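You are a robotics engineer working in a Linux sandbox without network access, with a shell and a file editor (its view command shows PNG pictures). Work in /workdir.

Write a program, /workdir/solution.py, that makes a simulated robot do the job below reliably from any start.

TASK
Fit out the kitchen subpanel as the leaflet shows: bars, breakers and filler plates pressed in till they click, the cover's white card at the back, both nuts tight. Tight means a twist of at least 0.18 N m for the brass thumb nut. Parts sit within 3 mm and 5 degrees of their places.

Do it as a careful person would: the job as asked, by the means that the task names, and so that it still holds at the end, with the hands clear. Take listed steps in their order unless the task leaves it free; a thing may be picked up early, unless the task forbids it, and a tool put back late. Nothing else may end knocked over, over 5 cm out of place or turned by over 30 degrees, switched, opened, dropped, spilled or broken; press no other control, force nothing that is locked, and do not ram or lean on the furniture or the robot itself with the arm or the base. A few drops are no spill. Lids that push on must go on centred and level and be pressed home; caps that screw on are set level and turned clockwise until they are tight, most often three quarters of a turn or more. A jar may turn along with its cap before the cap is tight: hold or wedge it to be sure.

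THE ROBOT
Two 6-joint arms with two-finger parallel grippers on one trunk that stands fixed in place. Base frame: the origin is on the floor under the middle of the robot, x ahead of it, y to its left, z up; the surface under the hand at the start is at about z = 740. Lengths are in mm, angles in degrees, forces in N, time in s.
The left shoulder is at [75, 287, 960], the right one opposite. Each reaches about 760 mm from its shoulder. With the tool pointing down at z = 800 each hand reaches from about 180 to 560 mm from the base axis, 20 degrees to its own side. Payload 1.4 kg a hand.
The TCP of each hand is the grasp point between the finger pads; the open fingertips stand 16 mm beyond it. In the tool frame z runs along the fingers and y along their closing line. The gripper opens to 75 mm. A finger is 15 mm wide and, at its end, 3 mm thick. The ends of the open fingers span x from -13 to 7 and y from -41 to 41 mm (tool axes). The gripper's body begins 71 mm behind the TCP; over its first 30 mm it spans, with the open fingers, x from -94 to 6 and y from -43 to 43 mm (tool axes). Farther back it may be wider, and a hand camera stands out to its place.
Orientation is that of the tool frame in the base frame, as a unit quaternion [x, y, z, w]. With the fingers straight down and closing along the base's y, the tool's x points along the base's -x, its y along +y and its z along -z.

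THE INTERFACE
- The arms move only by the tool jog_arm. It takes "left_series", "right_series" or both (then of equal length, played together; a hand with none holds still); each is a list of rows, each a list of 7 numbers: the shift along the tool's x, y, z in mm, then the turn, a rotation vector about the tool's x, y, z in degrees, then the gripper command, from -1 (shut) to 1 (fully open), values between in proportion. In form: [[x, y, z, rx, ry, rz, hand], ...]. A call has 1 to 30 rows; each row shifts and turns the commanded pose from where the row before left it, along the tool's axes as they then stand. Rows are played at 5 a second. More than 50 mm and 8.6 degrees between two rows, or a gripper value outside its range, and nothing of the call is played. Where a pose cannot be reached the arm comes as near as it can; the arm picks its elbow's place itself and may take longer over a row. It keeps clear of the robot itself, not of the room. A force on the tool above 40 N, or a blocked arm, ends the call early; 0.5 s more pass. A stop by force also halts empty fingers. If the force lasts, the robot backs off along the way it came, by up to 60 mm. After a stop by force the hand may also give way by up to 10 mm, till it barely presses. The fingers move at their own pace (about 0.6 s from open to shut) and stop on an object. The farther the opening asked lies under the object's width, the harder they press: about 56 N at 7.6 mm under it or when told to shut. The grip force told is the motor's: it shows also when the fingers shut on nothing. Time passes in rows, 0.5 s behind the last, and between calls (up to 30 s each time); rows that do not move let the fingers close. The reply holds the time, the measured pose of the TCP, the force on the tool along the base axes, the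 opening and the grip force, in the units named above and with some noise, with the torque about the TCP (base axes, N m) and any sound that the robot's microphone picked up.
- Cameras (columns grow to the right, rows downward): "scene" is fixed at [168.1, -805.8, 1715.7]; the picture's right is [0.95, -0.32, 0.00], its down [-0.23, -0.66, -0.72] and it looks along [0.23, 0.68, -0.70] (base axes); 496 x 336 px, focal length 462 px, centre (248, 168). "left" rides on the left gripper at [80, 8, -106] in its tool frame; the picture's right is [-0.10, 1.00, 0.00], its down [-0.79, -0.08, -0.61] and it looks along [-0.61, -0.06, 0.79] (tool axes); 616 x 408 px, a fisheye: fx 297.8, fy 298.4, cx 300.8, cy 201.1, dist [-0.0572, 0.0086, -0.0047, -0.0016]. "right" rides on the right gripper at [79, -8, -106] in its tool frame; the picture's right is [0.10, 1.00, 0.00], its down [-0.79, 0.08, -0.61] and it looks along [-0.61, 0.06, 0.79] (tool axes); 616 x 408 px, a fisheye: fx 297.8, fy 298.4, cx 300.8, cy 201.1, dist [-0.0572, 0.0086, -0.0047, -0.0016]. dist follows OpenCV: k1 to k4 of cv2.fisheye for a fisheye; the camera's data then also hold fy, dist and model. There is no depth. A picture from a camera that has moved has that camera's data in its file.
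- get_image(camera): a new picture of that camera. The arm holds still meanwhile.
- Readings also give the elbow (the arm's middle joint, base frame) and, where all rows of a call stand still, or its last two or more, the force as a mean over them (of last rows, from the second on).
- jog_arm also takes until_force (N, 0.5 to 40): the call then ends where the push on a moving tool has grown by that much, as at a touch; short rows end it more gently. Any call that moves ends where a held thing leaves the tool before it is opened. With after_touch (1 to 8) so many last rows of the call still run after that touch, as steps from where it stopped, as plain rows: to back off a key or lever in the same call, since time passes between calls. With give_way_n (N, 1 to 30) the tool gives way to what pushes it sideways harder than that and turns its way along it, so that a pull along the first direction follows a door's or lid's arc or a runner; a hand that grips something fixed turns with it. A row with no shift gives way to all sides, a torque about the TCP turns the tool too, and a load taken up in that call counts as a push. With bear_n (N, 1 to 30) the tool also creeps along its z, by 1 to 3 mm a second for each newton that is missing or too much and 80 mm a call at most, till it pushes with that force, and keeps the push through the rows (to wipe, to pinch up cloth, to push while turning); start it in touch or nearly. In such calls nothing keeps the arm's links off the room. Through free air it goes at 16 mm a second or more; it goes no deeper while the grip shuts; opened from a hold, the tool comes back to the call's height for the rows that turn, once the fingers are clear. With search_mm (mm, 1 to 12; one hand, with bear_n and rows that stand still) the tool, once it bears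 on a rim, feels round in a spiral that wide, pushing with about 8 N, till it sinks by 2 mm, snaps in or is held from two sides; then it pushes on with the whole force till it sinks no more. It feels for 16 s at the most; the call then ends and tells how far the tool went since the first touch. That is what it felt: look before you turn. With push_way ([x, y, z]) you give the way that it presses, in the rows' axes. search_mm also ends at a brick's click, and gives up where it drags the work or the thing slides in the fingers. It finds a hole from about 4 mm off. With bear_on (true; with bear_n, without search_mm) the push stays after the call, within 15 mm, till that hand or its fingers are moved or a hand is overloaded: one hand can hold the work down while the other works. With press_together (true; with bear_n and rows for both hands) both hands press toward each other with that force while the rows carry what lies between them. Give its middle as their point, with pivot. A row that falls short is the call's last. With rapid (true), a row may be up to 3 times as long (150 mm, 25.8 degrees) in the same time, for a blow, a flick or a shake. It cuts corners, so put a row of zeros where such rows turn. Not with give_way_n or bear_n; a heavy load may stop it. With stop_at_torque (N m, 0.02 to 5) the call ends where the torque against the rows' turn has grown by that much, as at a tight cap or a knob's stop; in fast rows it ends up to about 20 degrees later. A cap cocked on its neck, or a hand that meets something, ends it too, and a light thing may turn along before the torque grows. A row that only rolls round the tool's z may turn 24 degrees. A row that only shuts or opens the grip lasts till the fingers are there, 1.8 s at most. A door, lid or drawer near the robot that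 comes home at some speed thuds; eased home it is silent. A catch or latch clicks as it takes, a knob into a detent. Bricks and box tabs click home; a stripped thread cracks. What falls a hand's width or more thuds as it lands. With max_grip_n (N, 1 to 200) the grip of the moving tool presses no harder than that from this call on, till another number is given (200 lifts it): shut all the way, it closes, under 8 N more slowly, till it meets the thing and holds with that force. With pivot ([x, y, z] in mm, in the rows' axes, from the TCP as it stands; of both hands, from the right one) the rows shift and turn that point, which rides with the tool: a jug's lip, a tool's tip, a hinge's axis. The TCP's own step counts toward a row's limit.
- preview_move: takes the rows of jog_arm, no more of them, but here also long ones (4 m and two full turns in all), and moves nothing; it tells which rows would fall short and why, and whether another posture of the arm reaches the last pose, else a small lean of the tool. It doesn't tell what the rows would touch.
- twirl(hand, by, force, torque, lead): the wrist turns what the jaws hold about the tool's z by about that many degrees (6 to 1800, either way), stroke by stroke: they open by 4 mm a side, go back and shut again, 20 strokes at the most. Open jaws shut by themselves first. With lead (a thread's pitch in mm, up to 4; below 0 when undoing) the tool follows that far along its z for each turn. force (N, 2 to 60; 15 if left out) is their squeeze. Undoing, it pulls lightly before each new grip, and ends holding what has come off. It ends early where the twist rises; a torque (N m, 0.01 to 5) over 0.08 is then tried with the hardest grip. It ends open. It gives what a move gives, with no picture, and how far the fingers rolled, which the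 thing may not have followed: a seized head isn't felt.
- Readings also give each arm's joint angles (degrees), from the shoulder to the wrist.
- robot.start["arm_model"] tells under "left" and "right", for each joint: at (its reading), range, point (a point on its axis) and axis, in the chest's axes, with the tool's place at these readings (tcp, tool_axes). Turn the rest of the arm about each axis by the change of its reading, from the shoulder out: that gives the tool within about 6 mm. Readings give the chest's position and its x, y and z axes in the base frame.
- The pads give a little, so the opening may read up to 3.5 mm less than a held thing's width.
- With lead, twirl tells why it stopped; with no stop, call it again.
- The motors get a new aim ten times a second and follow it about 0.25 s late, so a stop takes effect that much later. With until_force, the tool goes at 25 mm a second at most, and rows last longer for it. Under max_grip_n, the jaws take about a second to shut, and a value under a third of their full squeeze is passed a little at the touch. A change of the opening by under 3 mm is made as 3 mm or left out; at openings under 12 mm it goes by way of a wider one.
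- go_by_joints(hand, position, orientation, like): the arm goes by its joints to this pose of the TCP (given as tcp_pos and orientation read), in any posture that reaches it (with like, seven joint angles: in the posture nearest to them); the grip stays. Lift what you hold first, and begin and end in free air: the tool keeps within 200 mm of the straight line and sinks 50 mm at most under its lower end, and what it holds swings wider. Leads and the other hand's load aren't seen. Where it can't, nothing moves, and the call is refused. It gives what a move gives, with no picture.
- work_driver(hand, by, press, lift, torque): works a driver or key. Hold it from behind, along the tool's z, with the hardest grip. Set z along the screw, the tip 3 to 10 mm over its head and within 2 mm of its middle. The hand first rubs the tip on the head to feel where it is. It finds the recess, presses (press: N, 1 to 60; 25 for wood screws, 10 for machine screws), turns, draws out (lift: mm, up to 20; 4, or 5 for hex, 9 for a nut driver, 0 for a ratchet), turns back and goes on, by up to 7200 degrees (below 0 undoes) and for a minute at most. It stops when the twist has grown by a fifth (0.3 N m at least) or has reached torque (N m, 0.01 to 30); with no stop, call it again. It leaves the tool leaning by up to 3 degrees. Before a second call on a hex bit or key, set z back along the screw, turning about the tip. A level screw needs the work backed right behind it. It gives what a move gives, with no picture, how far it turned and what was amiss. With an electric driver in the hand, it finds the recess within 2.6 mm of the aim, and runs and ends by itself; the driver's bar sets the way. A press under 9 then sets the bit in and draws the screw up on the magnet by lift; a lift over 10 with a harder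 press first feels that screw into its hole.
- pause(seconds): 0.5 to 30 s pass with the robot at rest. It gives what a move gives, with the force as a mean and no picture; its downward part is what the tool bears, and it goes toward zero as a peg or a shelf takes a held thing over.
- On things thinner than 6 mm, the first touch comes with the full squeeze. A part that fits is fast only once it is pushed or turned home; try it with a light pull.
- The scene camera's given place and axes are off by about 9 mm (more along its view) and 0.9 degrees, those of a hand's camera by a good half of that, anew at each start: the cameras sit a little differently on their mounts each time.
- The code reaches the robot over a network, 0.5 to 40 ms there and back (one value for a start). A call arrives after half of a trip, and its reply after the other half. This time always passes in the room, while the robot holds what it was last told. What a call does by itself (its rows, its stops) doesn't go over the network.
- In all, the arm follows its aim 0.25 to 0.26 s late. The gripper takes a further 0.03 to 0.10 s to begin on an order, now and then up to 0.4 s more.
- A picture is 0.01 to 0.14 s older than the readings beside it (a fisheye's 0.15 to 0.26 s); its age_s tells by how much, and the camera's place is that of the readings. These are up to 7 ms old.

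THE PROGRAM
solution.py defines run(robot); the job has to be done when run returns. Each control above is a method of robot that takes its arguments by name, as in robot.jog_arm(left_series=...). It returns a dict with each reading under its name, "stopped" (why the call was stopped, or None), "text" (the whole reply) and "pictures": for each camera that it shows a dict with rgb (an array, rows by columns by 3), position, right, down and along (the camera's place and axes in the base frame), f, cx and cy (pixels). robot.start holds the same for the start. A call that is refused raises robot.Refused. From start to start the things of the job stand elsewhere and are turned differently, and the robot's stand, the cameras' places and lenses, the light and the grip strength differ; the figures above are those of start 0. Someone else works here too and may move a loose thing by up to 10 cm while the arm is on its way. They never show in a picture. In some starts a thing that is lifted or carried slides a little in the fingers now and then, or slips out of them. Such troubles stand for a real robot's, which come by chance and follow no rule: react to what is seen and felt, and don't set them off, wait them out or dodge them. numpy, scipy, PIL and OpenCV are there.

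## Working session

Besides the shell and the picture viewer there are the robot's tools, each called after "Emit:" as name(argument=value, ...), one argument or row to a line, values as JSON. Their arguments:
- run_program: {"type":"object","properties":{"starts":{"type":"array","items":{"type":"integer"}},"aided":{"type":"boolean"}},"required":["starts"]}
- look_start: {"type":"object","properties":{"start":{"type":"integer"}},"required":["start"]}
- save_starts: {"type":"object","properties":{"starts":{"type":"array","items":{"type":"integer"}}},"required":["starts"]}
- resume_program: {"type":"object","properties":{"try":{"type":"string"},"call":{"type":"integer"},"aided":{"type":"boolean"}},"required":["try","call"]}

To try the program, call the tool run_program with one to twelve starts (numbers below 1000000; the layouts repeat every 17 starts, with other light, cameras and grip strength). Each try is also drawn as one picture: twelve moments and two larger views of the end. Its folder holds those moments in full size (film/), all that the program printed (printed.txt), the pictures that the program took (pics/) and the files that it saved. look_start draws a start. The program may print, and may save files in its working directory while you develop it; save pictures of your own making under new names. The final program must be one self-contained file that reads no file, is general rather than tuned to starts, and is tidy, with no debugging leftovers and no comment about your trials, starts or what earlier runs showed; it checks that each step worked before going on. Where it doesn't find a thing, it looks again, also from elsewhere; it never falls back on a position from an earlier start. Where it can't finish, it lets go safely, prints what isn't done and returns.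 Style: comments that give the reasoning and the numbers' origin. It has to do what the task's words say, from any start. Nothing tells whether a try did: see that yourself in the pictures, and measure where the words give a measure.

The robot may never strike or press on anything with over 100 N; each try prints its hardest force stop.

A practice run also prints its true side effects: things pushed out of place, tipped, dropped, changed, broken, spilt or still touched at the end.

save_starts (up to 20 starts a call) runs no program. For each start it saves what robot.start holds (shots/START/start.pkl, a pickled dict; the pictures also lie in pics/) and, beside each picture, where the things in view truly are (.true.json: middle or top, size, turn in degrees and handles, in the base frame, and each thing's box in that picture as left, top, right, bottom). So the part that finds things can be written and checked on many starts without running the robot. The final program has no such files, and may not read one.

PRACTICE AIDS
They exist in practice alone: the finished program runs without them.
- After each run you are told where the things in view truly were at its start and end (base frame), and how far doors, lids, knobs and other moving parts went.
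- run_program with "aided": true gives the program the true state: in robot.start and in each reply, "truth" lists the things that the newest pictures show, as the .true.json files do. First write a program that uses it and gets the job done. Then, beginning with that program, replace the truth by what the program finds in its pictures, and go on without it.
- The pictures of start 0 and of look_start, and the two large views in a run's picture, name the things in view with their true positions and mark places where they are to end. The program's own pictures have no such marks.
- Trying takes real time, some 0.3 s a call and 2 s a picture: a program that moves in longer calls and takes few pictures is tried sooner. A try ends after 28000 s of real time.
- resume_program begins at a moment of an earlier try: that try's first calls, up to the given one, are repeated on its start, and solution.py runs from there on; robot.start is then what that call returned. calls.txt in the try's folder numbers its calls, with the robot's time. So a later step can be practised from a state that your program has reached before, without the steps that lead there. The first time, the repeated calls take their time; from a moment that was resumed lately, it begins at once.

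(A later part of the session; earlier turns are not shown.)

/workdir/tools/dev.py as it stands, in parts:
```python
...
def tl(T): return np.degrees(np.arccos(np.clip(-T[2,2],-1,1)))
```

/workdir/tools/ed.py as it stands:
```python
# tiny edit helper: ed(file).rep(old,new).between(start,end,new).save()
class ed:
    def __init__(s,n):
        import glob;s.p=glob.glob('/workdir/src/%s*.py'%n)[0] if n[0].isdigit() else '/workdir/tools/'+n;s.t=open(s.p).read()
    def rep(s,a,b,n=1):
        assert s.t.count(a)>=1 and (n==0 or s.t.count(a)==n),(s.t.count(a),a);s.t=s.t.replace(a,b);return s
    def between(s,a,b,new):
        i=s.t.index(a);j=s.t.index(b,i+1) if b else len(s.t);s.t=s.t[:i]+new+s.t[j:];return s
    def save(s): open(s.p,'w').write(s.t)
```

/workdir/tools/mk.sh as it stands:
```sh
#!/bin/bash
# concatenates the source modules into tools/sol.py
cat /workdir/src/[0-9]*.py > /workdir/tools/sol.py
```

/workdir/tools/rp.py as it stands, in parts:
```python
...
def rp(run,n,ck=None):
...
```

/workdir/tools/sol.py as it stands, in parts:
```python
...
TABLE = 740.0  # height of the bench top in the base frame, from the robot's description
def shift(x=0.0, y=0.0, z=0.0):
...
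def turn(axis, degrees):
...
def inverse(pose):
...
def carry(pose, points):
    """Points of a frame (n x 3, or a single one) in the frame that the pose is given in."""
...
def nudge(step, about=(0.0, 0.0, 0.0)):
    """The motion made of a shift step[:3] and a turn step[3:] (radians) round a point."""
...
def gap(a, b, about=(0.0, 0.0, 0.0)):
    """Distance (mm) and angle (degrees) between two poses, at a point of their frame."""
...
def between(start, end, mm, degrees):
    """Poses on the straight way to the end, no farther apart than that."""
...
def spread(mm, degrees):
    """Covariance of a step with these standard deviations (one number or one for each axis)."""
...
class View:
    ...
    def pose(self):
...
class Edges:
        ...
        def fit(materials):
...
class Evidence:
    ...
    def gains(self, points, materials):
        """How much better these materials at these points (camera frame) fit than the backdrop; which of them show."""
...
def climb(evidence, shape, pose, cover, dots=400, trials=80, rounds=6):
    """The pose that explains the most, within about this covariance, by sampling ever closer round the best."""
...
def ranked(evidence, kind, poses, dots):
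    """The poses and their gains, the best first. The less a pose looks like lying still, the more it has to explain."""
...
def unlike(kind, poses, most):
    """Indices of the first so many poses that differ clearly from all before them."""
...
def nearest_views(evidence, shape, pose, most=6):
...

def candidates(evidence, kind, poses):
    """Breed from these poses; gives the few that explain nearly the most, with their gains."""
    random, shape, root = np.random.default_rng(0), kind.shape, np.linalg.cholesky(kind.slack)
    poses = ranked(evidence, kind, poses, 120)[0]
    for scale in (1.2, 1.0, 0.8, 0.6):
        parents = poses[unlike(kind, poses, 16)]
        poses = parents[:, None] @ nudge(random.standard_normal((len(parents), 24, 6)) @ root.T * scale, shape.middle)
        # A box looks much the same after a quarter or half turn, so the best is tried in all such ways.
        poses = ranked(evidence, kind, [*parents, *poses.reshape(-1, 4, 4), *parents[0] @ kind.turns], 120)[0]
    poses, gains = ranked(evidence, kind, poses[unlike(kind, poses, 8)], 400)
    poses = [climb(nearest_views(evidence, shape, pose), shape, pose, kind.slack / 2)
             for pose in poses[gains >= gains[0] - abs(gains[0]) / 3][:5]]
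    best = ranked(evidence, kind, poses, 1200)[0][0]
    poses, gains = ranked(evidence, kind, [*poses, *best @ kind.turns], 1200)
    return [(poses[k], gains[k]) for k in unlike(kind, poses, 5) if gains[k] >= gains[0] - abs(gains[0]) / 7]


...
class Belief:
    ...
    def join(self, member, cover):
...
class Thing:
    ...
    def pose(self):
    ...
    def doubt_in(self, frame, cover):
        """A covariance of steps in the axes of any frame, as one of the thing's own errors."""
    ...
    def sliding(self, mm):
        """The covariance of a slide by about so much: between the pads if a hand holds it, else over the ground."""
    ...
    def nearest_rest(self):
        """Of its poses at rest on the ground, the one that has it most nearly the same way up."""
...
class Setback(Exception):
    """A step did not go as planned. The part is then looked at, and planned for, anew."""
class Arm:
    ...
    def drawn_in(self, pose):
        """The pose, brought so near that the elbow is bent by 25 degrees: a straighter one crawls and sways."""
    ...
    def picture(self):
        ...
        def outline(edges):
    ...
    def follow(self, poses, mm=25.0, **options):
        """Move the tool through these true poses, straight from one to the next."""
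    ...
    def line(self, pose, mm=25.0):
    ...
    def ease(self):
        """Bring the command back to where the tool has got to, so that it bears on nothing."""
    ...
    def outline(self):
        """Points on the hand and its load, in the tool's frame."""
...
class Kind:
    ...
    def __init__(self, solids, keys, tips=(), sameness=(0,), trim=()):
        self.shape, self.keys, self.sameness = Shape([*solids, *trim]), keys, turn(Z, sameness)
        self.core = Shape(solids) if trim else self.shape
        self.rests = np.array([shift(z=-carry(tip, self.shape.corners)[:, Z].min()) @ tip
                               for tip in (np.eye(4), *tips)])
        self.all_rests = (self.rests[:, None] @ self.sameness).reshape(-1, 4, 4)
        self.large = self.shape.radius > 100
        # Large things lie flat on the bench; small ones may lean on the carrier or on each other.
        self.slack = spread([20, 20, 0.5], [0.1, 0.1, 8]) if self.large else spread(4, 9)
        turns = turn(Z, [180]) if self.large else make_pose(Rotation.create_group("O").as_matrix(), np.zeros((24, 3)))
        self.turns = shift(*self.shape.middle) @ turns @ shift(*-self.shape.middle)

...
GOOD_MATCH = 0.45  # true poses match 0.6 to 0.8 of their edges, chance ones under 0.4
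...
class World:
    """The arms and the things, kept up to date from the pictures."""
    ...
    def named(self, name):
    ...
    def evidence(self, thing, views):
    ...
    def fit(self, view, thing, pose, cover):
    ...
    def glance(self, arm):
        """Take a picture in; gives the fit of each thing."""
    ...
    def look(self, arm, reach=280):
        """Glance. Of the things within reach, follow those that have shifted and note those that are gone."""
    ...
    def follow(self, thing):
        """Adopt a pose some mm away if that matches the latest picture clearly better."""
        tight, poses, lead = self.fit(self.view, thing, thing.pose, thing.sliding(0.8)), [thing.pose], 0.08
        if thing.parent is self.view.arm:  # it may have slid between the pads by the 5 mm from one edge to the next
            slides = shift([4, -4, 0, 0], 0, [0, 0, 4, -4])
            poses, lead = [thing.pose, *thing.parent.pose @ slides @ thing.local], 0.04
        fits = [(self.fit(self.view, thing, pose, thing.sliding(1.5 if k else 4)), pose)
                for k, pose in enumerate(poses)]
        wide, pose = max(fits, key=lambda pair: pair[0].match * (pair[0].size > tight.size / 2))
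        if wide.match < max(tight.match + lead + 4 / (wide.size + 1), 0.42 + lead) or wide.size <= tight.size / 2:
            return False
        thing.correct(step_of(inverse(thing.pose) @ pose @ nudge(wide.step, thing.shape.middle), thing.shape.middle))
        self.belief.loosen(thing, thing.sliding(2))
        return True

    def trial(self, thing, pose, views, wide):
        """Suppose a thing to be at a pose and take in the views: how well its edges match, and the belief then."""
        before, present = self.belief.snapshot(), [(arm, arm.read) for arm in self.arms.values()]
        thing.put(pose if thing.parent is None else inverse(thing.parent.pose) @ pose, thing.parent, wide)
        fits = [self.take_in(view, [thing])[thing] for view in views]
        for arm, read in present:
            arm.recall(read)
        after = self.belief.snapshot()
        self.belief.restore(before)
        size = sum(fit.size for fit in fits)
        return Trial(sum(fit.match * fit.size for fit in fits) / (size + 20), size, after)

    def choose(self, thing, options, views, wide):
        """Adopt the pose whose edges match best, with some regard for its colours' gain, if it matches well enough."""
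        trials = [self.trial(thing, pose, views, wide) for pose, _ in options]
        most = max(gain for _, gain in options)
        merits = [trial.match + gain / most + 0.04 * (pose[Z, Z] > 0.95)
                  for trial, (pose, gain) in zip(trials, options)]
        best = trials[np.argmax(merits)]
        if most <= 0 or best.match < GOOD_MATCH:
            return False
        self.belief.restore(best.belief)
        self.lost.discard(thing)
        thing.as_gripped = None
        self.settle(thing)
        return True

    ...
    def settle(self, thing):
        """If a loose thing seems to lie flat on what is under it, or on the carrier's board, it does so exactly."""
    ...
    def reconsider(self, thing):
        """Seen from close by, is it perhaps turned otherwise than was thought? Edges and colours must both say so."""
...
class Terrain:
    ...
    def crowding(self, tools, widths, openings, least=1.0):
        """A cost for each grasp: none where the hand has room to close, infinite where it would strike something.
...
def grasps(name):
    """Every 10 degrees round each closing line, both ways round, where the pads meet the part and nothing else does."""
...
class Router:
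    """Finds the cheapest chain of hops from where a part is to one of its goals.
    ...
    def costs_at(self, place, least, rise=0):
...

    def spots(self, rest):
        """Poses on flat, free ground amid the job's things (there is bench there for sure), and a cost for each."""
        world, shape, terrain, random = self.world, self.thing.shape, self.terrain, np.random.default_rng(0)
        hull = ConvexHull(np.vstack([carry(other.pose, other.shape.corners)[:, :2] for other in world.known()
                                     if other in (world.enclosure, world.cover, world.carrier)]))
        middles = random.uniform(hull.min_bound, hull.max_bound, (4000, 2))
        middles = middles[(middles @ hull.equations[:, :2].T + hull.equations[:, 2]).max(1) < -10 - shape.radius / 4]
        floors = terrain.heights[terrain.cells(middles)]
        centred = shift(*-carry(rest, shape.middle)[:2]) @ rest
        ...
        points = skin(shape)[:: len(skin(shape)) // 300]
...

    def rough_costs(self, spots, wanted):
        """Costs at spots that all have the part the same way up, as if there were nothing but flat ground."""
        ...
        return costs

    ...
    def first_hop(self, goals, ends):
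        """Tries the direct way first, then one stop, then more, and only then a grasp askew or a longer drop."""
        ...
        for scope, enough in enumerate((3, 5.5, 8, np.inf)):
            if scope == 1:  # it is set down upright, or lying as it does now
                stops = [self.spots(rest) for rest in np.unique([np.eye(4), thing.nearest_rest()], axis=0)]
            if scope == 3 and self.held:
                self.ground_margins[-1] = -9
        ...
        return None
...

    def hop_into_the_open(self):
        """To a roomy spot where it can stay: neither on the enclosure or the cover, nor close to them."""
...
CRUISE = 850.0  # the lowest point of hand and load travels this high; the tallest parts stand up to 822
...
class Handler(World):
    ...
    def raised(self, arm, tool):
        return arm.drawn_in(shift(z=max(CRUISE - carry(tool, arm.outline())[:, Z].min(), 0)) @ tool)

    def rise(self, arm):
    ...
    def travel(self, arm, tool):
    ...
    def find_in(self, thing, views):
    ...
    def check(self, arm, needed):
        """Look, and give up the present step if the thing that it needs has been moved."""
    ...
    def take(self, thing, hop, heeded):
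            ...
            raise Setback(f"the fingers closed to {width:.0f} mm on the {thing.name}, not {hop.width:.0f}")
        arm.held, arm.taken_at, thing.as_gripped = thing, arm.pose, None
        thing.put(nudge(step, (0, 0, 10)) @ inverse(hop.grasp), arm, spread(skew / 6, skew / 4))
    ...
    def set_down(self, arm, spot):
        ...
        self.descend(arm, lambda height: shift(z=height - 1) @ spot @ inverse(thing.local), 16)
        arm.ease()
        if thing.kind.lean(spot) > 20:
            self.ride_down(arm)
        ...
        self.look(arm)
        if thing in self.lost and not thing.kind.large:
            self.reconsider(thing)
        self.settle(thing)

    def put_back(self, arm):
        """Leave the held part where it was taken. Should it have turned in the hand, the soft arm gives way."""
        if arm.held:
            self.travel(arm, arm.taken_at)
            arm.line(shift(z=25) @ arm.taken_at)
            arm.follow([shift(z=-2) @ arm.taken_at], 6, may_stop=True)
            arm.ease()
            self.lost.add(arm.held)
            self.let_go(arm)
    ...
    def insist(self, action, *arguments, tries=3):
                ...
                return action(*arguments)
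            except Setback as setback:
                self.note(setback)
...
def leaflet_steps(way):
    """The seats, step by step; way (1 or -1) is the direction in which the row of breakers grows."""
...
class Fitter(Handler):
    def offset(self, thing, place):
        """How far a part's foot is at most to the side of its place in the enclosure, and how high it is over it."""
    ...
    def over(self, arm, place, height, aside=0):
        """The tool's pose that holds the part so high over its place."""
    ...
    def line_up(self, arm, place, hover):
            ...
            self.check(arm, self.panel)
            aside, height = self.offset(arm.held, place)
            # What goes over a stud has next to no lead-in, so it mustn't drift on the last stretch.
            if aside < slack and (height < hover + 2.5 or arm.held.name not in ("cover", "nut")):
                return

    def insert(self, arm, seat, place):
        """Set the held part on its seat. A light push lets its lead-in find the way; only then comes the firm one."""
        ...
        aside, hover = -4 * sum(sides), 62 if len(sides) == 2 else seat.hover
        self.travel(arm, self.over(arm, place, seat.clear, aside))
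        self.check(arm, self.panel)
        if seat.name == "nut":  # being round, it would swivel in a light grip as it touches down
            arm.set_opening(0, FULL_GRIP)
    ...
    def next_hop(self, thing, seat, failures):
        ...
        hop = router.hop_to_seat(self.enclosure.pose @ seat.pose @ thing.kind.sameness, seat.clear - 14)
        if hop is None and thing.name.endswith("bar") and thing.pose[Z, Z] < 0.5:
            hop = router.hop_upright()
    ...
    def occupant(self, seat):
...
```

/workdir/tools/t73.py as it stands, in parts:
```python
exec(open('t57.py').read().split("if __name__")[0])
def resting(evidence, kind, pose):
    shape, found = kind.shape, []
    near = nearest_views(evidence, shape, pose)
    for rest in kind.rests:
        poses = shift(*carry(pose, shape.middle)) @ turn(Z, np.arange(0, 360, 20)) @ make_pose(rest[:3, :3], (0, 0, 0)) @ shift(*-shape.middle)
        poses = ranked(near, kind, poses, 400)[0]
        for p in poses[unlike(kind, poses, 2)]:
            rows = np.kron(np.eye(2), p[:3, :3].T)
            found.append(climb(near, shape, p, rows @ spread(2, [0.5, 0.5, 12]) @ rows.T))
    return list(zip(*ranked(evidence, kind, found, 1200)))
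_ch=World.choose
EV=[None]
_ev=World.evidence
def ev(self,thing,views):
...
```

```bash
pkill -f t73.py; cd /workdir; grep -n "" runs/033_start78/log.txt | sed -n '/INSTALL cover/,$p' | cut -c1-230 | head -60
```

```text
250:INSTALL cover [392 t600 c153] 351MB
251:  plan 0.1s cover [468. 623. 752.] yaw97 tilt0 left fam0 tilt20>20 skew0 FINAL
252:  take [392 t600 c153]
253:    look 394 l d0.7/0.2 enc:69/180 
254:    look 396 l d1.4/0.2 enc:75/121 
255:    down [ 1.4 -0.3  0.6  0.2  0.2  0.2] [-1. -1.  1.]
256:    look 401 l d1.4/0.4 cov:79/422 enc:76/135 gro:47/20 hand[0. 0. 0. 0. 0. 0.]
257:  took True w20.5/21.2 [-1.4  0.  -0.6  0.  -0.2 -0. ]
258:  plan 0.0s cover [458. 611. 837.] yaw96 tilt5 left fam-1 tilt18>20 skew0 FINAL
259:  insert [401 t612 c157] tilt20
260:    follow cover
261:    look 404 l d2.3/0.6 cov:81/346 hand[ -6.9  17.7 -31.1 -15.7  13.8  11.1] rel[ 27.3  43.9  32.4 -12.5   6.1  13.7] F[ 7.  6. -7.] TRUE[28.5 44.3 31.5] 12.0/14
262:    look 406 l d1.1/0.4 cov:78/339 enc:62/15 blu:44/21 hand[-1.2 19.7 -5.5 -5.8  2.7  9.3] rel[-22.1  10.6  25.4  -6.4   6.6   7.2] F[ 0.  1. -2.] TRUE[-21.5  10.7  24.5] 6.0/9
263:    follow cover
264:    look 408 l d2.2/0.5 cov:76/334 hand[-0.4  8.9  5.9 -0.6 -2.8  4.4] rel[-23.3   9.7  15.5  -1.4   2.2   5.7] F[-5. -3.  1.] TRUE[-22.8  10.2  14.5] 5.0/3
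265:    look 411 l d2.6/0.5 cov:78/327 hand[-1.4 13.5 -0.4  0.1  0.5  7. ] rel[-22.1   9.5  19.6   0.2   5.3   5.6] F[-13.  -9.   2.] TRUE[-21.9   9.8  19.5] 5.0/5
266:    follow cover
267:    look 414 l d2.6/0.7 cov:80/338 bla:15/67 red:8/26 hand[-2.9 16.7  0.8  0.9 -0.1  8.3] rel[-18.1   8.7  18.9  -0.1   4.5   6.4] F[-15. -14.   4.] TRUE[-20.6   7.7  18.5] 7.0/5
268:    look 417 l d3.2/0.8 cov:84/333 bla:8/50 red:13/24 red:11/19 hand[ -2.8  12.7 -10.5  -1.9   4.8   6.7] rel[-6.2 12.7 20.3 -0.8  5.3  5.1] F[-17. -12.   1.] TRUE[-19.8   6.9  20.5] 7.0/6
269:    look 420 l d3.2/0.9 cov:26/286 enc:3/51 bla:6/25 red:5/31 red:18/29 yel:6/24 gro:2/155 hand[  0.4 -13.2  10.2   1.9  -4.8  -6.7] rel[ 20.  -42.   64.1  -1.4  -9.8  -9.5] F[-13. -17.   5.] TRUE[-6.8 -3.8 24.5] 16.0/10
270: SETBACK [420 t644 c170] the enclosure isn't where it was
271: RECOVER [420 t644 c170] ['enclosure']
272:    look 423 l d1.0/0.3 cov:13/331 hand[-0.  0. -0.  0.  0.  0.]
273:    look 425 l d1.4/0.4 cov:19/322 fil:44/90 hand[-0.  0. -0.  0.  0.  0.]
274:    look 427 l d2.6/0.7 cov:17/341 hand[-0.  0. -0.  0.  0.  0.]
275:   choose False enclosure [445. 289. 774.] yaw23 tilt0
276:   choose False enclosure [445. 289. 774.] yaw23 tilt0
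277:   choose False enclosure [445. 289. 774.] yaw23 tilt0
278: SURVEY [427 t657 c190]
279:   choose False enclosure [445. 289. 774.] yaw23 tilt0
280:   choose True enclosure [460. 305. 776.] yaw21 tilt0
281: surveyed [443 t710 c200] [] [(array([-0.5,  0.2,  0.4, -2.9, -0.6, -0.5]), array([ 0.1, -1. ])), (array([-0.2,  0.6, -1.9,  3. , -0.5,  0.8]), array([-0.2, -0.5]))]
282:  plan 0.0s cover [184. 418. 926.] yaw-180 tilt9 left fam-1 tilt4>6 skew0 FINAL
283:  insert [443 t710 c200] tilt6
284:    look 447 l d1.5/0.4 cov:16/302 bla:17/68 red:0/24 red:0/24 hand[-0.  0. -0.  0.  0.  0.] rel[-9.9 27.8 44.6  3.3  2.6  3.9] F[ 1.  0. -2.] TRUE[-45.5  93.5  23.5] 41.0/13
285:    look 449 l d0.6/0.2 cov:18/292 bla:14/68 red:1/33 red:0/29 hand[-0.  0. -0.  0.  0.  0.] rel[-8.1  7.  28.5  0.5  1.8  0.9] F[-2.  2. -2.] TRUE[-46.9  84.4  12.5] 43.0/11
286:    look 451 l d0.1/0.0 cov:19/275 bla:16/76 red:1/45 red:0/43 yel:0/27 hand[-0.  0. -0.  0.  0.  0.] rel[-1.1 -3.6 24.6 -0.6  0.3 -0.3] F[-3.  1. -1.] TRUE[-43.8  81.1   7.5] 46.0/11
287:    look 453 l d0.1/0.1 cov:16/264 bla:17/73 red:1/44 red:0/39 yel:0/22 hand[-0.  0. -0.  0.  0.  0.] rel[-1.  -4.3 22.6 -0.4  0.2 -0.5] F[-5.  1.  3.] TRUE[-43.8  81.1   6.5] 46.0/11
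288:    look 455 l d1.0/0.2 cov:16/277 bla:16/72 red:1/46 red:0/39 yel:0/23 hand[-0.  0. -0.  0.  0.  0.] rel[-0.7 -4.  22.4 -0.3  0.1 -0.6] F[-5. -1.  6.] TRUE[-43.8  81.1   6.5] 46.0/11
289:    look 457 l d0.9/0.2 cov:17/260 bla:6/51 red:1/47 red:0/49 yel:0/29 hand[-0.  0. -0.  0.  0.  0.] rel[ 5.3 -2.7 25.  -0.  -1.4 -0.3] F[-4.  0.  7.] TRUE[-39.6  83.8   6.5] 47.0/11
290:    look 459 l d0.7/0.2 cov:16/276 bla:5/52 red:1/47 red:0/49 yel:0/29 hand[-0.  0. -0.  0.  0.  0.] rel[ 5.2 -2.5 24.9 -0.1 -1.3 -0.3] F[-3. -1.  5.] TRUE[-39.6  83.8   6.5] 47.0/11
291:    look 461 l d0.8/0.2 cov:20/254 bla:5/51 red:1/47 red:0/49 yel:0/29 hand[-0.  0. -0.  0.  0.  0.] rel[ 5.4 -2.4 24.8 -0.2 -1.3 -0.3] F[-1. -0.  5.] TRUE[-39.6  83.8   6.5] 47.0/11
292:    look 463 l d0.3/0.1 cov:16/254 bla:4/53 red:1/47 red:1/50 yel:0/29 hand[-0.  0. -0.  0.  0.  0.] rel[ 5.4 -2.6 24.4 -0.1 -1.  -0.3] F[-3.  1.  4.] TRUE[-39.6  83.8   6.5] 47.0/11
293:    look 465 l d0.9/0.2 cov:17/261 bla:5/53 red:1/47 red:0/49 yel:0/29 hand[-0.  0. -0.  0.  0.  0.] rel[ 5.1 -2.6 24.9 -0.3 -1.2 -0.3] F[2. 1. 4.] TRUE[-39.6  83.8   6.5] 47.0/11
294:    look 467 l d0.5/0.1 cov:16/270 bla:5/54 red:1/47 red:1/50 yel:0/29 hand[-0.  0. -0.  0.  0.  0.] rel[ 5.3 -2.6 24.7 -0.5 -1.  -0.3] F[-1.  1.  4.] TRUE[-38.7  83.4   5.5] 47.0/11
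295:    look 469 l d0.6/0.1 cov:17/258 bla:6/53 red:1/46 red:1/48 yel:0/28 hand[-0.  0. -0.  0.  0.  0.] rel[ 5.1 -2.3 24.8 -0.7 -1.1 -0.2] F[1. 1. 5.] TRUE[-39.6  83.8   5.5] 47.0/11
296:    look 471 l d1.3/0.3 cov:17/245 bla:5/53 red:1/47 red:0/49 yel:0/28 hand[-0.  0. -0.  0.  0.  0.] rel[ 4.9 -1.6 24.7 -0.3 -1.   0.3] F[1. 2. 5.] TRUE[-39.6  83.8   5.5] 48.0/11
297:    look 473 l d0.5/0.1 cov:16/268 bla:5/53 red:1/47 red:0/48 yel:0/29 hand[-0.  0. -0.  0.  0.  0.] rel[ 4.7 -1.5 25.1 -0.2 -1.2  0.3] F[3. 2. 3.] TRUE[-40.5  84.1   5.5] 47.0/11
298:    look 475 l d3.1/0.6 cov:15/240 bla:12/45 red:2/33 red:0/39 yel:0/22 hand[-0.  0. -0.  0.  0.  0.] rel[ 2.6 -4.5 16.9  0.1 -2.4 -0.4] F[-5. -2. 23.] TRUE[-40.   82.8  21.5] 46.0/13
299:    look 480 l d0.9/0.2 cov:19/300 bla:16/69 red:1/36 red:0/37 yel:0/20 hand[-0.  0. -0.  0.  0.  0.] rel[-3.4  0.  27.9 -0.6  1.   0.6] F[-1.  0. -3.] TRUE[-47.6  82.5  10.5] 46.0/11
300:    look 482 l d0.7/0.2 cov:18/261 bla:19/73 red:1/47 red:0/42 yel:0/24 hand[-0.  0. -0.  0.  0.  0.] rel[ 0.4 -0.6 25.8 -0.1  0.1  0.1] F[-1. -0. -2.] TRUE[-43.1  83.    7.5] 46.0/11
301:    look 484 l d0.5/0.1 cov:19/282 bla:19/72 red:1/45 red:0/42 yel:0/22 hand[-0.  0. -0.  0.  0.  0.] rel[ 1.6  0.6 25.3 -0.  -0.8  0.1] F[-2. -1. -1.] TRUE[-41.8  83.5   6.5] 46.0/11
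302:    look 486 l d0.6/0.1 cov:17/261 bla:18/72 red:1/45 red:0/41 yel:0/22 hand[-0.  0. -0.  0.  0.  0.] rel[ 1.8  0.7 25.1 -0.1 -0.9  0.2] F[-2. -0. -1.] TRUE[-41.8  83.5   6.5] 46.0/11
303:    look 488 l d0.2/0.0 cov:16/265 bla:21/70 red:1/46 red:0/42 yel:0/20 hand[-0.  0. -0.  0.  0.  0.] rel[ 2.8  1.1 24.1  0.2 -0.7  0.4] F[-3.  0.  2.] TRUE[-40.5  84.1   5.5] 46.0/11
304:    look 490 l d0.1/0.0 cov:17/269 bla:22/66 red:1/46 red:0/42 yel:0/20 hand[-0.  0. -0.  0.  0.  0.] rel[ 2.9  1.1 24.   0.2 -0.7  0.4] F[-2.  0.  3.] TRUE[-40.5  84.1   5.5] 46.0/11
305:    look 492 l d0.2/0.1 cov:17/270 bla:19/71 red:1/45 red:0/43 yel:0/21 hand[-0.  0. -0.  0.  0.  0.] rel[ 2.8  0.6 23.7  0.3 -0.7  0.3] F[-2. -1.  5.] TRUE[-40.5  84.1   6.5] 46.0/11
306:    look 494 l d0.2/0.1 cov:17/278 bla:11/57 red:1/46 red:0/42 yel:0/20 hand[-0.  0. -0.  0.  0.  0.] rel[ 3.   0.9 23.4  0.2 -0.6  0.3] F[-2. -1.  7.] TRUE[-40.5  84.1   5.5] 46.0/11
307:    look 496 l d0.3/0.1 cov:17/274 bla:11/55 red:1/45 red:0/42 yel:0/21 hand[-0.  0. -0.  0.  0.  0.] rel[ 2.9  0.8 23.6 -0.1 -0.8  0.3] F[-1. -1.  8.] TRUE[-40.5  84.1   5.5] 46.0/11
308:    look 498 l d0.1/0.0 cov:18/281 bla:20/69 red:1/46 red:0/43 yel:0/20 hand[-0.  0. -0.  0.  0.  0.] rel[ 2.8  1.1 23.5 -0.1 -0.8  0.3] F[-2. -1.  8.] TRUE[-40.5  84.1   5.5] 46.0/11
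309:    look 500 l d0.9/0.2 cov:19/273 bla:11/58 red:1/47 red:0/44 yel:0/22 hand[-0.  0. -0.  0.  0.  0.] rel[ 2.9  0.1 23.4  0.1 -0.6  0.1] F[-3.  0. 10.] TRUE[-40.5  84.1   5.5] 46.0/11
```

```bash
cd /workdir/tools; cat > t74.py <<'E'
exec(open('rp.py').read())
for n in (404,420,423,447,453):
    w,arm=rp('033_start78',n);w.glance(arm) if n!=404 else None
    if n==404: w.view=arm.picture()
    th=w.cover;v=w.view;s='%d tight %.2f'%(n,w.fit(v,th,th.pose,th.sliding(.8)).match)
    t0=time.process_time()
    knob=carry(inverse(th.local),(0,0,8))
    P=th.pose@shift(*knob)@turn(Z,np.arange(-60,61,12))@shift(*-knob)
    F=[w.fit(v,th,p,th.sliding(3)) for p in P]
    s+=' turns '+' '.join('%.2f'%f.match for f in F)+' %.1fs'%(time.process_time()-t0)
    t0=time.process_time();ev=w.evidence(th,[v])
    for mm in (6,12):
        cov=th.doubt_in(th.pose@shift(*knob),spread(3,[mm,mm,2*mm]))
        p=climb(ev,th.shape,th.pose,cov,1200,140,12);s+=' climb%d %.2f (%.0f)'%(mm,w.fit(v,th,p,th.sliding(2)).match,gap(p,th.pose)[1])
    print(s,'%.1fs'%(time.process_time()-t0),flush=True)
E
time python3 t74.py
```

```text
404 tight 0.19 turns 0.17 0.17 0.17 0.17 0.19 0.43 0.80 0.44 0.24 0.12 0.16 3.1s climb6 0.80 (21) climb12 0.80 (21) 1.7s
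420 tight 0.18 turns 0.15 0.10 0.10 0.12 0.13 0.27 0.34 0.44 0.44 0.23 0.23 2.8s climb6 0.78 (30) climb12 0.79 (27) 1.1s
423 tight 0.11 turns 0.16 0.13 0.14 0.13 0.15 0.13 0.19 0.16 0.17 0.17 0.30 1.9s climb6 0.30 (27) climb12 0.28 (28) 0.9s
447 tight 0.12 turns 0.20 0.18 0.13 0.14 0.16 0.14 0.32 0.45 0.82 0.30 0.28 2.6s climb6 0.28 (30) climb12 0.38 (56) 1.2s
453 tight 0.11 turns 0.09 0.24 0.23 0.17 0.15 0.16 0.18 0.31 0.79 0.79 0.29 2.7s climb6 0.45 (50) climb12 0.33 (55) 1.4s
real	0m18.239s
user	0m33.760s
sys	0m0.115s
```

```bash
cd /workdir/tools; cat > /tmp/e.py <<'E'
import sys;sys.path.insert(0,'/workdir/tools')
from ed import ed
ed('45').rep('''def candidates(evidence, kind, poses):''','''def resting(evidence, kind, pose):
    """About there, the two likeliest poses for each of the ways in which the thing can lie, with their gains."""
    shape, near, found = kind.shape, nearest_views(evidence, kind.shape, pose), []
    for rest in kind.rests:
        centred = shift(*-carry(rest, shape.middle)) @ rest
        poses = ranked(near, kind, shift(*carry(pose, shape.middle)) @ turn(Z, np.arange(0, 360, 20)) @ centred, 400)[0]
        for start in poses[unlike(kind, poses, 2)]:
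            axes = np.kron(np.eye(2), start[:3, :3])
            found.append(climb(near, shape, start, axes.T @ spread(2, [0.5, 0.5, 12]) @ axes))
    return list(zip(*ranked(evidence, kind, found, 1200)))


def candidates(evidence, kind, poses):''').rep('''    return [(poses[k], gains[k]) for k in unlike(kind, poses, 5) if gains[k] >= gains[0] - abs(gains[0]) / 7]
''','''    options = [(poses[k], gains[k]) for k in unlike(kind, poses, 5) if gains[k] >= gains[0] - abs(gains[0]) / 7]
    return options + (resting(evidence, kind, poses[0]) if kind.round else [])
''').save()
ed('70').rep('''        self.large = self.shape.radius > 100
''','''        self.large = self.shape.radius > 100
        self.round = len(sameness) > 2  # its outline hardly changes as it tips, so each way up has to be tried
''').rep("0.04 * (pose[Z, Z] > 0.95)","0.08 * (pose[Z, Z] > 0.95)").rep('''            poses, lead = [thing.pose, *thing.parent.pose @ slides @ thing.local], 0.04
''','''            poses, lead = [thing.pose, *thing.parent.pose @ slides @ thing.local], 0.04
            if thing.kind.large and tight.match < GOOD_MATCH:
                poses += self.swivelled(thing)
''').rep('''    def trial(self, thing, pose, views, wide):''','''    def swivelled(self, thing):
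        """Poses that the colours suggest for a load that may have spun round its knob, and drooped."""
        knob, evidence = shift(*carry(inverse(thing.local), (0, 0, 8))), self.evidence(thing, [self.view])
        cover = thing.doubt_in(thing.pose @ knob, spread(3, [6, 6, 12]))
        return [climb(evidence, thing.shape, pose, cover, 1200, 140, 12)
                for pose in thing.pose @ knob @ turn(Z, np.arange(-60, 61, 30)) @ inverse(knob)]

    def trial(self, thing, pose, views, wide):''').save()
ed('80').rep('''            if scope == 1:  # it is set down upright, or lying as it does now
                stops = [self.spots(rest) for rest in np.unique([np.eye(4), thing.nearest_rest()], axis=0)]
''','''            if scope == 1:
                stops = self.stops()
''').rep('''    def rough_costs(self, spots, wanted):''','''    def stops(self):
        """It is set down upright, or lying as it does now. Upside down, it has to be laid on its side first."""
        rests = self.thing.kind.all_rests
        stops = [self.spots(rest) for rest in np.unique([np.eye(4), self.thing.nearest_rest()], axis=0)]
        sides = rests[np.abs(rests[:, Z, Z]) < 0.1] if self.thing.pose[Z, Z] < -0.5 else []
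        return stops + [self.spots(rest, 300) for rest in sides[::len(sides) // 6 or 1]]

    def rough_costs(self, spots, wanted):''').rep("def spots(self, rest):","def spots(self, rest, most=900):").rep("[:900]","[:most]",2).save()
ed('85').rep('''        return arm.drawn_in(shift(z=max(CRUISE - carry(tool, arm.outline())[:, Z].min(), 0)) @ tool)
''','''        height = CRUISE + 40 * (arm.held is self.cover)  # should it slide in the fingers, its far end droops
        return arm.drawn_in(shift(z=max(height - carry(tool, arm.outline())[:, Z].min(), 0)) @ tool)
''').rep("arm.held, arm.taken_at, thing.as_gripped = thing, arm.pose, None","arm.held, arm.taken_at, thing.as_gripped = thing, (arm.pose, thing.pose), None").rep('''        if thing in self.lost and not thing.kind.large:
            self.reconsider(thing)
        self.settle(thing)
''','''        if thing.kind.round:  # only views from several sides tell whether it has stayed that way up
            self.lost.add(thing)
        elif thing in self.lost and not thing.kind.large:
            self.reconsider(thing)
        self.settle(thing)
''').between('''    def put_back(self, arm):''','''            arm.ease()
            self.lost.add''','''    def put_back(self, arm):
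        """Leave the held part where it was taken. If a small one has turned in the hand, the soft arm gives way."""
        if arm.held:
            tool = arm.taken_at[1] @ inverse(arm.held.local) if arm.held.kind.large else arm.taken_at[0]
            self.travel(arm, tool)
            arm.line(shift(z=25) @ tool)
            arm.follow([shift(z=-2) @ tool], 6, may_stop=True)
''').rep("except Setback as setback:","except (Setback, np.linalg.LinAlgError) as setback:",2).save()
ed('90').rep('''            aside, height = self.offset(arm.held, place)
            # What goes''','''            aside, height = self.offset(arm.held, place)
            if aside > 14:
                raise Setback(f"the {arm.held.name} has caught on something, or slid in the fingers")
            # What goes''').rep('''        self.travel(arm, self.over(arm, place, seat.clear, aside))
        self.check(arm, self.panel)
''','''        planned = thing.local
        self.travel(arm, self.over(arm, place, seat.clear, aside))
        self.check(arm, self.panel)
        if gap(planned, thing.local)[1] > 10:
            raise Setback(f"the {thing.name} has turned in the fingers")
''').save()
E
python3 /tmp/e.py; grep -n "taken_at" ../src/*.py; ./mk.sh; python3 -c "exec(open('sol.py').read())"; awk 'length>120' sol.py; sed -n 1,162p ../src/10_geometry.py | head -90
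```

```text
../src/60_arm.py:32:        self.held, self.taken_at, self.grip, self.clicked = None, None, 1.0, False
../src/85_handle.py:180:        arm.held, arm.taken_at, thing.as_gripped = thing, (arm.pose, thing.pose), None
../src/85_handle.py:241:            tool = arm.taken_at[1] @ inverse(arm.held.local) if arm.held.kind.large else arm.taken_at[0]
"""Fits out the kitchen subpanel: bars, breakers, cover, nuts and filler plates, in the leaflet's order.

The motors' readings miss the hand's true place by more than the parts' fits allow, so all rests on the
hand cameras. Models of the parts are laid onto the edges in each picture, and one Kalman filter keeps
the poses of all things together with the errors of both arms. For each part a planner finds a grasp
that suits both where it lies and its seat, or else a chain of regrasps. The part is lined up by sight
and pressed till it is heard to click. After any setback the part is looked for and planned for anew.
"""

import collections
import functools
import itertools
import re

import cv2
import numpy as np
from scipy.spatial import ConvexHull
from scipy.spatial.transform import Rotation

# ---------------------------------------------------------------------------------------------
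# Poses (4 x 4 matrices, mm and degrees; most helpers take stacks of them as well)
# ---------------------------------------------------------------------------------------------

X, Y, Z = 0, 1, 2
TABLE = 740.0  # height of the bench top in the base frame, from the robot's description


def shift(x=0.0, y=0.0, z=0.0):
    x, y, z = np.broadcast_arrays(x, y, z)
    pose = np.tile(np.eye(4), x.shape + (1, 1))
    pose[..., 0, 3], pose[..., 1, 3], pose[..., 2, 3] = x, y, z
    return pose


def turn(axis, degrees):
    angle = np.radians(degrees)
    i, j = (axis + 1) % 3, (axis + 2) % 3
    pose = np.tile(np.eye(4), np.shape(angle) + (1, 1))
    pose[..., i, i] = pose[..., j, j] = np.cos(angle)
    pose[..., j, i] = np.sin(angle)
    pose[..., i, j] = -pose[..., j, i]
    return pose


def make_pose(rotation, position):
    pose = shift(*np.moveaxis(position, -1, 0))
    pose[..., :3, :3] = rotation
    return pose


def inverse(pose):
    result = pose.copy()
    result[..., :3, :3] = np.swapaxes(pose[..., :3, :3], -1, -2)
    result[..., :3, 3:] = -result[..., :3, :3] @ pose[..., :3, 3:]
    return result


def carry(pose, points):
    """Points of a frame (n x 3, or a single one) in the frame that the pose is given in."""
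    points = np.asarray(points)
    if points.ndim == 1:
        return pose[..., :3, :3] @ points + pose[..., :3, 3]
    return points @ np.swapaxes(pose[..., :3, :3], -1, -2) + pose[..., None, :3, 3]


def nudge(step, about=(0.0, 0.0, 0.0)):
    """The motion made of a shift step[:3] and a turn step[3:] (radians) round a point."""
    rotation = Rotation.from_rotvec(step[..., 3:].reshape(-1, 3)).as_matrix().reshape(*step.shape[:-1], 3, 3)
    return make_pose(rotation, step[..., :3] + about - rotation @ about)


def step_of(motion, about=(0.0, 0.0, 0.0)):
    """The inverse of nudge."""
    return np.r_[carry(motion, about) - about, Rotation.from_matrix(motion[:3, :3]).as_rotvec()]


def gap(a, b, about=(0.0, 0.0, 0.0)):
    """Distance (mm) and angle (degrees) between two poses, at a point of their frame."""
    step = step_of(inverse(a) @ b, about)
    return np.linalg.norm(step[:3]), np.degrees(np.linalg.norm(step[3:]))


def between(start, end, mm, degrees):
    """Poses on the straight way to the end, no farther apart than that."""
    count = int(max(np.divide(gap(start, end), (mm, degrees)))) + 1
    return list(start @ nudge(np.outer(np.arange(1, count + 1) / count, step_of(inverse(start) @ end))))


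def twist_map(pose, about):
    """6 x 6 matrix that takes a small step in a frame's own axes to the same step round a base point."""
```

```bash
cd /workdir; cat runs/033_start72/log.txt | grep -v "^    look" | sed -n '/INSTALL nut/,$p' | cut -c1-200 | head -70; ls runs/033_start72/ck_* | tail -30 | xargs -n1 basename | tr '\n' ' '
```

```text
INSTALL nut [868 t1382 c280] 419MB
  plan 0.0s nut [624. -26. 749.] yaw92 tilt84 right fam6 tilt54>30 skew0 FINAL
  take [868 t1382 c281]
    down [-1.   0.3  0.8 -0.4 -0.4  0.1] [0. 1. 2.]
      ! 878 stopped in row 5 (right hand): the held thing left the tool; the commanded pose is now the measured one 
 SETBACK [879 t1405 c283] the nut slipped out of the fingers
 RECOVER [880 t1406 c283] ['nut']
   choose True nut [595. -64. 748.] yaw26 tilt180
  plan 3.0s nut [595. -64. 748.] yaw26 tilt180 None
  plan 0.0s nut [ 556. -311.  756.] yaw-101 tilt2 right fam2 tilt2>0 skew0 FINAL
  take [887 t1418 c291]
    down [ 0.1  0.3  0.3 -0.1 -0.1 -0.2] [-1.  0.  0.]
  took True w25.4/25.2 [-0.4 -0.1 -0.5 -0.1  1.4 -0. ]
  plan 0.0s nut [ 554. -311.  853.] yaw-100 tilt2 right fam-1 tilt1>1 skew0 FINAL
  insert [896 t1438 c294] tilt1
  stroke left 28 tilt10 z20.2
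    down [ 0.7 -0.4  0.1  0.1  0.1  0.2] [-1.  0. -0.]
    turned True h5.8 left 1 off [ 0.4  0.1 -0.6] [ 2. -2.  1.] Tz0.02 25.0
    turned True h5.4 left 1 off [ 0.3  0.5 -2. ] [ 2. -2.  0.] Tz0.04 24.6
    turned True h5.0 left 1 off [0.7 1.2 0.2] [ 1. -1. -1.] Tz0.06 25.0
    turned True h4.6 left 1 off [ 0.6  0.6 -0.3] [ 2. -2. -0.] Tz0.03 25.0
    turned True h4.1 left 0 off [ 0.5  0.3 -0.3] [ 2. -1.  1.] Tz0.01 24.6
    turned True h3.4 left 0 off [0.6 0.3 0.6] [ 2. -1.  0.] Tz0.03 24.6
    turned True h2.8 left 1 off [ 0.7  1.1 -1.3] [ 1. -2. -0.] Tz0.06 25.0
    turned True h2.2 left 1 off [0.1 0.2 0.3] [ 2. -2.  1.] Tz0.04 25.0
    turned True h1.7 left 1 off [ 0.9  1.4 -0.1] [ 2. -0. -1.] Tz0.02 24.6
    turned True h1.1 left 1 off [ 0.4  0.8 -1.3] [ 2. -1.  0.] Tz0.03 25.0
      ! 975 stopped in row 21 (left hand): the torque grew by the amount asked; the commanded pose is now the measured one 
    turned False h0.7 left 52 off [1.1 3.  1.5] [-2.  1.  1.] Tz-0.08 25.4
      ! 981 stopped in row 3 (left hand): the torque grew by the amount asked; the commanded pose is now the measured one 
    turned False h0.4 left 160 off [ 2.2  3.6 -1.2] [ 1. -2.  0.] Tz-0.05 25.4
INSTALL nut [983 t1648 c308] 419MB
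  plan 2.7s nut [595. -64. 748.] yaw28 tilt179 None
   choose True nut [596. -63. 748.] yaw-158 tilt180
 SETBACK [991 t1668 c315] no way to bring a nut to its place
  plan 2.6s nut [596. -63. 748.] yaw-158 tilt180 None
   choose True nut [596. -64. 748.] yaw-173 tilt180
 SETBACK [997 t1684 c322] no way to bring a nut to its place
  plan 3.0s nut [596. -64. 748.] yaw-173 tilt180 None
   choose True nut [595. -65. 748.] yaw-146 tilt180
 SETBACK [1003 t1702 c328] no way to bring a nut to its place
  plan 2.7s nut [595. -65. 748.] yaw-146 tilt180 None
   choose True nut [595. -64. 748.] yaw-156 tilt180
 SETBACK [1009 t1719 c335] no way to bring a nut to its place
FAILED INSTALL nut
INSTALL nut [1009 t1719 c335] 419MB
  plan 2.7s nut [595. -64. 748.] yaw-156 tilt180 None
   choose True nut [595. -65. 748.] yaw-134 tilt180
 SETBACK [1015 t1736 c341] no way to bring a nut to its place
  plan 2.9s nut [595. -65. 748.] yaw-134 tilt180 None
   choose True nut [595. -65. 748.] yaw-114 tilt180
 SETBACK [1021 t1752 c348] no way to bring a nut to its place
  plan 2.6s nut [595. -65. 748.] yaw-114 tilt180 None
   choose True nut [595. -64. 748.] yaw-151 tilt180
 SETBACK [1027 t1769 c354] no way to bring a nut to its place
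  plan 2.9s nut [595. -64. 748.] yaw-151 tilt180 None
   choose True nut [595. -64. 748.] yaw23 tilt180
 SETBACK [1033 t1786 c361] no way to bring a nut to its place
  plan 3.0s nut [595. -64. 748.] yaw23 tilt180 None
   choose True nut [595. -64. 748.] yaw-138 tilt180
 SETBACK [1039 t1803 c367] no way to bring a nut to its place
  plan 3.0s nut [595. -64. 748.] yaw-138 tilt180 None
   choose True nut [595. -65. 748.] yaw-174 tilt180
 SETBACK [1045 t1820 c374] no way to bring a nut to its place
FAILED INSTALL nut
INSTALL nut [1045 t1820 c374] 419MB
  plan 2.8s nut [595. -65. 748.] yaw-174 tilt180 None
   choose True nut [594. -64. 748.] yaw-143 tilt180
 SETBACK [1051 t1837 c381] no way to bring a nut to its place
  plan 2.5s nut [594. -64. 748.] yaw-143 tilt180 None
ck_1036_look.pkl ck_1038_look.pkl ck_1040_look.pkl ck_1042_look.pkl ck_1044_look.pkl ck_1045_nut.pkl ck_1046_look.pkl ck_1048_look.pkl ck_1050_look.pkl ck_1052_look.pkl ck_1054_look.pkl ck_1056_look.pkl ck_1058_look.pkl ck_1060_look.pkl ck_1062_look.pkl ck_1064_look.pkl ck_1066_look.pkl ck_1068_look.pkl ck_1070_look.pkl ck_1072_look.pkl ck_1074_look.pkl ck_1076_look.pkl ck_1078_look.pkl ck_1080_look.pkl ck_1082_look.pkl ck_1084_look.pkl ck_1086_look.pkl ck_1088_look.pkl ck_1090_look.pkl ck_1092_look.pkl 
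```

```bash
cd /workdir/tools; cat > t75.py <<'E'
exec(open('rp.py').read())
run='033_start72'
_ch=World.choose
def choose(self,thing,options,views,wide):
    most=max(g for _,g in options)
    print('  ',' '.join('%.0f:g%.2f/m%.2f'%(180-tl(p),g/most,self.trial(thing,p,views,wide).match) for p,g in options))
    return _ch(self,thing,options,views,wide)
World.choose=choose
calls=[int(l.split()[0]) for l in open('/workdir/runs/%s/calls.txt'%run) if 'get_image' in l]
for last in (991,):
    ns=[n for n in calls if n<=last][-3:];V=[]
    for n in ns:
        w,arm=rp(run,n);w.look(arm,400);V.append(w.view)
    for v in V: v.arm=arm
    th=[t for t in w.named('nut') if t.parent is None][0];w.lost.add(th);print(ns,w.find_in(th,V),th.middle,180-tl(th.pose))
steps=leaflet_steps(1)
def chain(th,seat):
    s=''
    for _ in range(4):
        t0=time.process_time();h=w.next_hop(th,seat,collections.Counter())
        if not h: return s+' NONE %.0fs'%(time.process_time()-t0)
        s+=' [%s fam%d tilt%.0f>%.0f skew%.0f up%.1f %.0fs]'%(h.arm.side[0],h.family,tl(th.pose@h.approach),tl(h.target@h.grasp),gap(h.grasp,h.approach)[1],h.target[2,2],time.process_time()-t0)
        if h.final: return s+' FINAL'
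        th.local=h.target
    return s
seat=[s for s in steps[3] if not w.occupant(s)][0]
for xy in ((595,-64),(500,-330),(620,100),(420,-200)):
    th.local=shift(*xy,TABLE)@turn(Z,xy[1])@th.kind.rests[3];print('nut',xy,chain(th,seat),flush=True)
th.local=shift(700,-500,TABLE)
f=w.named('filler')[0]
for xy in ((595,-64),(500,-330),(420,-200)):
    f.local=shift(*xy,TABLE)@turn(Z,xy[1])@f.kind.rests[2];print('filler',xy,chain(f,steps[4][0]),flush=True)
print(resource.getrusage(0).ru_maxrss/1024)
E
time python3 t75.py
```

```text
   176:g1.00/m0.60 9:g0.97/m0.53 76:g0.96/m0.49 107:g0.95/m0.48 50:g0.94/m0.46 180:g1.00/m0.61 0:g0.97/m0.52 53:g0.97/m0.48 53:g0.97/m0.46 90:g0.94/m0.48 90:g0.92/m0.47
[987, 989, 991] True [595.4 -63.5 748.4] 179.8600918300622
nut (595, -64)  [l fam8 tilt50>40 skew1 up0.0 9s] [r fam12 tilt0>0 skew0 up0.0 1s] [l fam8 tilt50>40 skew0 up1.0 1s] FINAL
nut (500, -330)  NONE 4s
nut (620, 100)  NONE 4s
nut (420, -200)  NONE 5s
filler (595, -64)  NONE 2s
filler (500, -330)  NONE 1s
filler (420, -200)  NONE 2s
358.8203125
real	0m29.515s
user	0m34.496s
sys	0m1.082s
```

```bash
cd /workdir/tools; cat > /tmp/e.py <<'E'
import sys;sys.path.insert(0,'/workdir/tools')
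from ed import ed
ed('80').rep('''            if scope == 1:
                stops = self.stops()
''','''            if scope == 1:  # it is set down upright, or lying as it does now
                stops = [self.spots(rest) for rest in np.unique([np.eye(4), thing.nearest_rest()], axis=0)]
''').between("    def stops(self):","    def rough_costs(","").rep("def spots(self, rest, most=900):","def spots(self, rest):").rep("[:most]","[:900]",2).rep('''    def hop_into_the_open(self):''','''    def hop_onto_side(self):
        """Upside down, a part is too low to be turned by a right angle. Let go 17 degrees short, it falls the rest."""
        shape, rests, goals = self.thing.shape, self.thing.kind.all_rests, []
        sides = rests[np.abs(rests[:, Z, Z]) < 0.1]
        for rest in sides[:: len(sides) // 12 or 1]:
            spots, fees = self.spots(rest)
            short = nudge(np.r_[0, 0, 0, np.radians(17) * np.cross(rest[Z, :3], (0, 0, 1))], shape.middle)
            sinks = carry(rest @ short, shape.corners)[:, Z].min()
            goals += list(shift(z=-sinks) @ spots[np.argsort(fees)[:300:max(len(sides), 4)]] @ short)
        hop = self.first_hop(np.array(goals), [self.costs_at(goal, self.ground_margins) for goal in goals])
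        return hop and hop._replace(final=False)

    def hop_into_the_open(self):''').save()
ed('90').rep('''        if hop is None and thing.name.endswith("bar")''','''        if hop is None and thing.pose[Z, Z] < -0.5:
            hop = router.hop_onto_side()
        if hop is None and thing.name.endswith("bar")''').save()
ed('70').rep('''        merits = [trial.match + gain / most + 0.08 * (pose[Z, Z] > 0.95)
''','''        upright = 0.08 if thing.local is None else 0.04  # most parts are laid out upright; a dropped one lies anyhow
        merits = [trial.match + gain / most + upright * (pose[Z, Z] > 0.95)
''').save()
E
python3 /tmp/e.py; sed -i 's/^        th.local=h.target$/        th.local=h.target;r=th.nearest_rest();u=th.pose[:3,:3]@r[2,:3];ax=np.cross(u,(0,0,1));th.local=nudge(np.r_[0,0,0,unit(ax)*np.arcsin(np.linalg.norm(ax))],th.middle)@th.local;th.local=shift(z=carry(h.target,th.shape.corners)[:,2].min()-carry(th.local,th.shape.corners)[:,2].min())@th.local/; s/range(4)/range(5)/' t75.py; time python3 t75.py
```

```text
   176:g1.00/m0.60 9:g0.97/m0.53 76:g0.96/m0.49 107:g0.95/m0.48 50:g0.94/m0.46 180:g1.00/m0.61 0:g0.97/m0.52 53:g0.97/m0.48 53:g0.97/m0.46 90:g0.94/m0.48 90:g0.92/m0.47
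[987, 989, 991] True [595.4 -63.5 748.4] 179.8600918300622
nut (595, -64)  [r fam4 tilt40>33 skew1 up-0.3 9s] [r fam12 tilt20>20 skew0 up0.0 1s] [l fam4 tilt50>40 skew0 up1.0 1s] FINAL
nut (500, -330)  NONE 7s
nut (620, 100)  NONE 6s
nut (420, -200)  NONE 9s
filler (595, -64)  NONE 3s
filler (500, -330)  NONE 3s
filler (420, -200)  NONE 4s
361.6796875
real	0m42.341s
user	0m48.981s
sys	0m1.568s
```

```bash
cd /workdir/tools; cat > t76.py <<'E'
exec(open('rp.py').read())
_h=handles
def handles(name):
    H=_h(name)
    if len(sys.argv)>1:
        if name=='nut': H=[(a,w,p,(0,)+d if k<12 else d,c) for k,(a,w,p,d,c) in enumerate(H)]
        if name=='filler': H=[(a,w,p,(-1.5,)+d if k<1 else d,c) for k,(a,w,p,d,c) in enumerate(H)]
    return H
w,arm=rp('033_start72',991)
def lean(T): return np.round(np.sign(-T[:,2,0])*np.degrees(np.arccos(np.clip(-T[:,2,2],-1,1)))).astype(int)
for name,r in (('nut',3),('filler',2)):
    th=[t for t in w.named(name) if t.parent is None][0];old=th.local
    for xy in ((595,-64),(500,-330),(620,100),(420,-200)):
        th.local=shift(*xy,TABLE)@turn(Z,xy[1])@th.kind.rests[r]
        R=Router(w,th,collections.Counter());c=R.costs_at(th.pose,R.margins,15)
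        T=th.pose@R.grasps.pose;cr=R.terrain.crowding(T,R.grasps.width,R.openings)
        print(name,xy,len(T),'room',sorted(set(lean(T[cr<np.inf]))),'ok',[sorted(set(lean(T[x<np.inf]))) for x in c])
    th.local=old
E
python3 t76.py | sed 's/np.int64//g'; python3 t76.py 1 | sed 's/np.int64//g'
```

```text
nut (595, -64) 1800 room [(-30), (-20), (-10), (0), (10), (20)] ok [[], []]
nut (500, -330) 1800 room [] ok [[], []]
nut (620, 100) 1800 room [(0), (10)] ok [[], []]
nut (420, -200) 1800 room [] ok [[], []]
filler (595, -64) 504 room [(0), (10), (20)] ok [[], []]
filler (500, -330) 504 room [] ok [[], []]
filler (620, 100) 504 room [(0)] ok [[], []]
filler (420, -200) 504 room [] ok [[], []]
nut (595, -64) 2664 room [(-30), (-20), (-10), (0), (10), (20), (30), (40), (50)] ok [[(40), (50)], [(30), (40), (50)]]
nut (500, -330) 2664 room [] ok [[], []]
nut (620, 100) 2664 room [(0), (10)] ok [[], []]
nut (420, -200) 2664 room [] ok [[], []]
filler (595, -64) 576 room [(-10), (0), (10), (20), (30), (40)] ok [[], []]
filler (500, -330) 576 room [] ok [[], []]
filler (620, 100) 576 room [(0)] ok [[], []]
filler (420, -200) 576 room [] ok [[], []]
```

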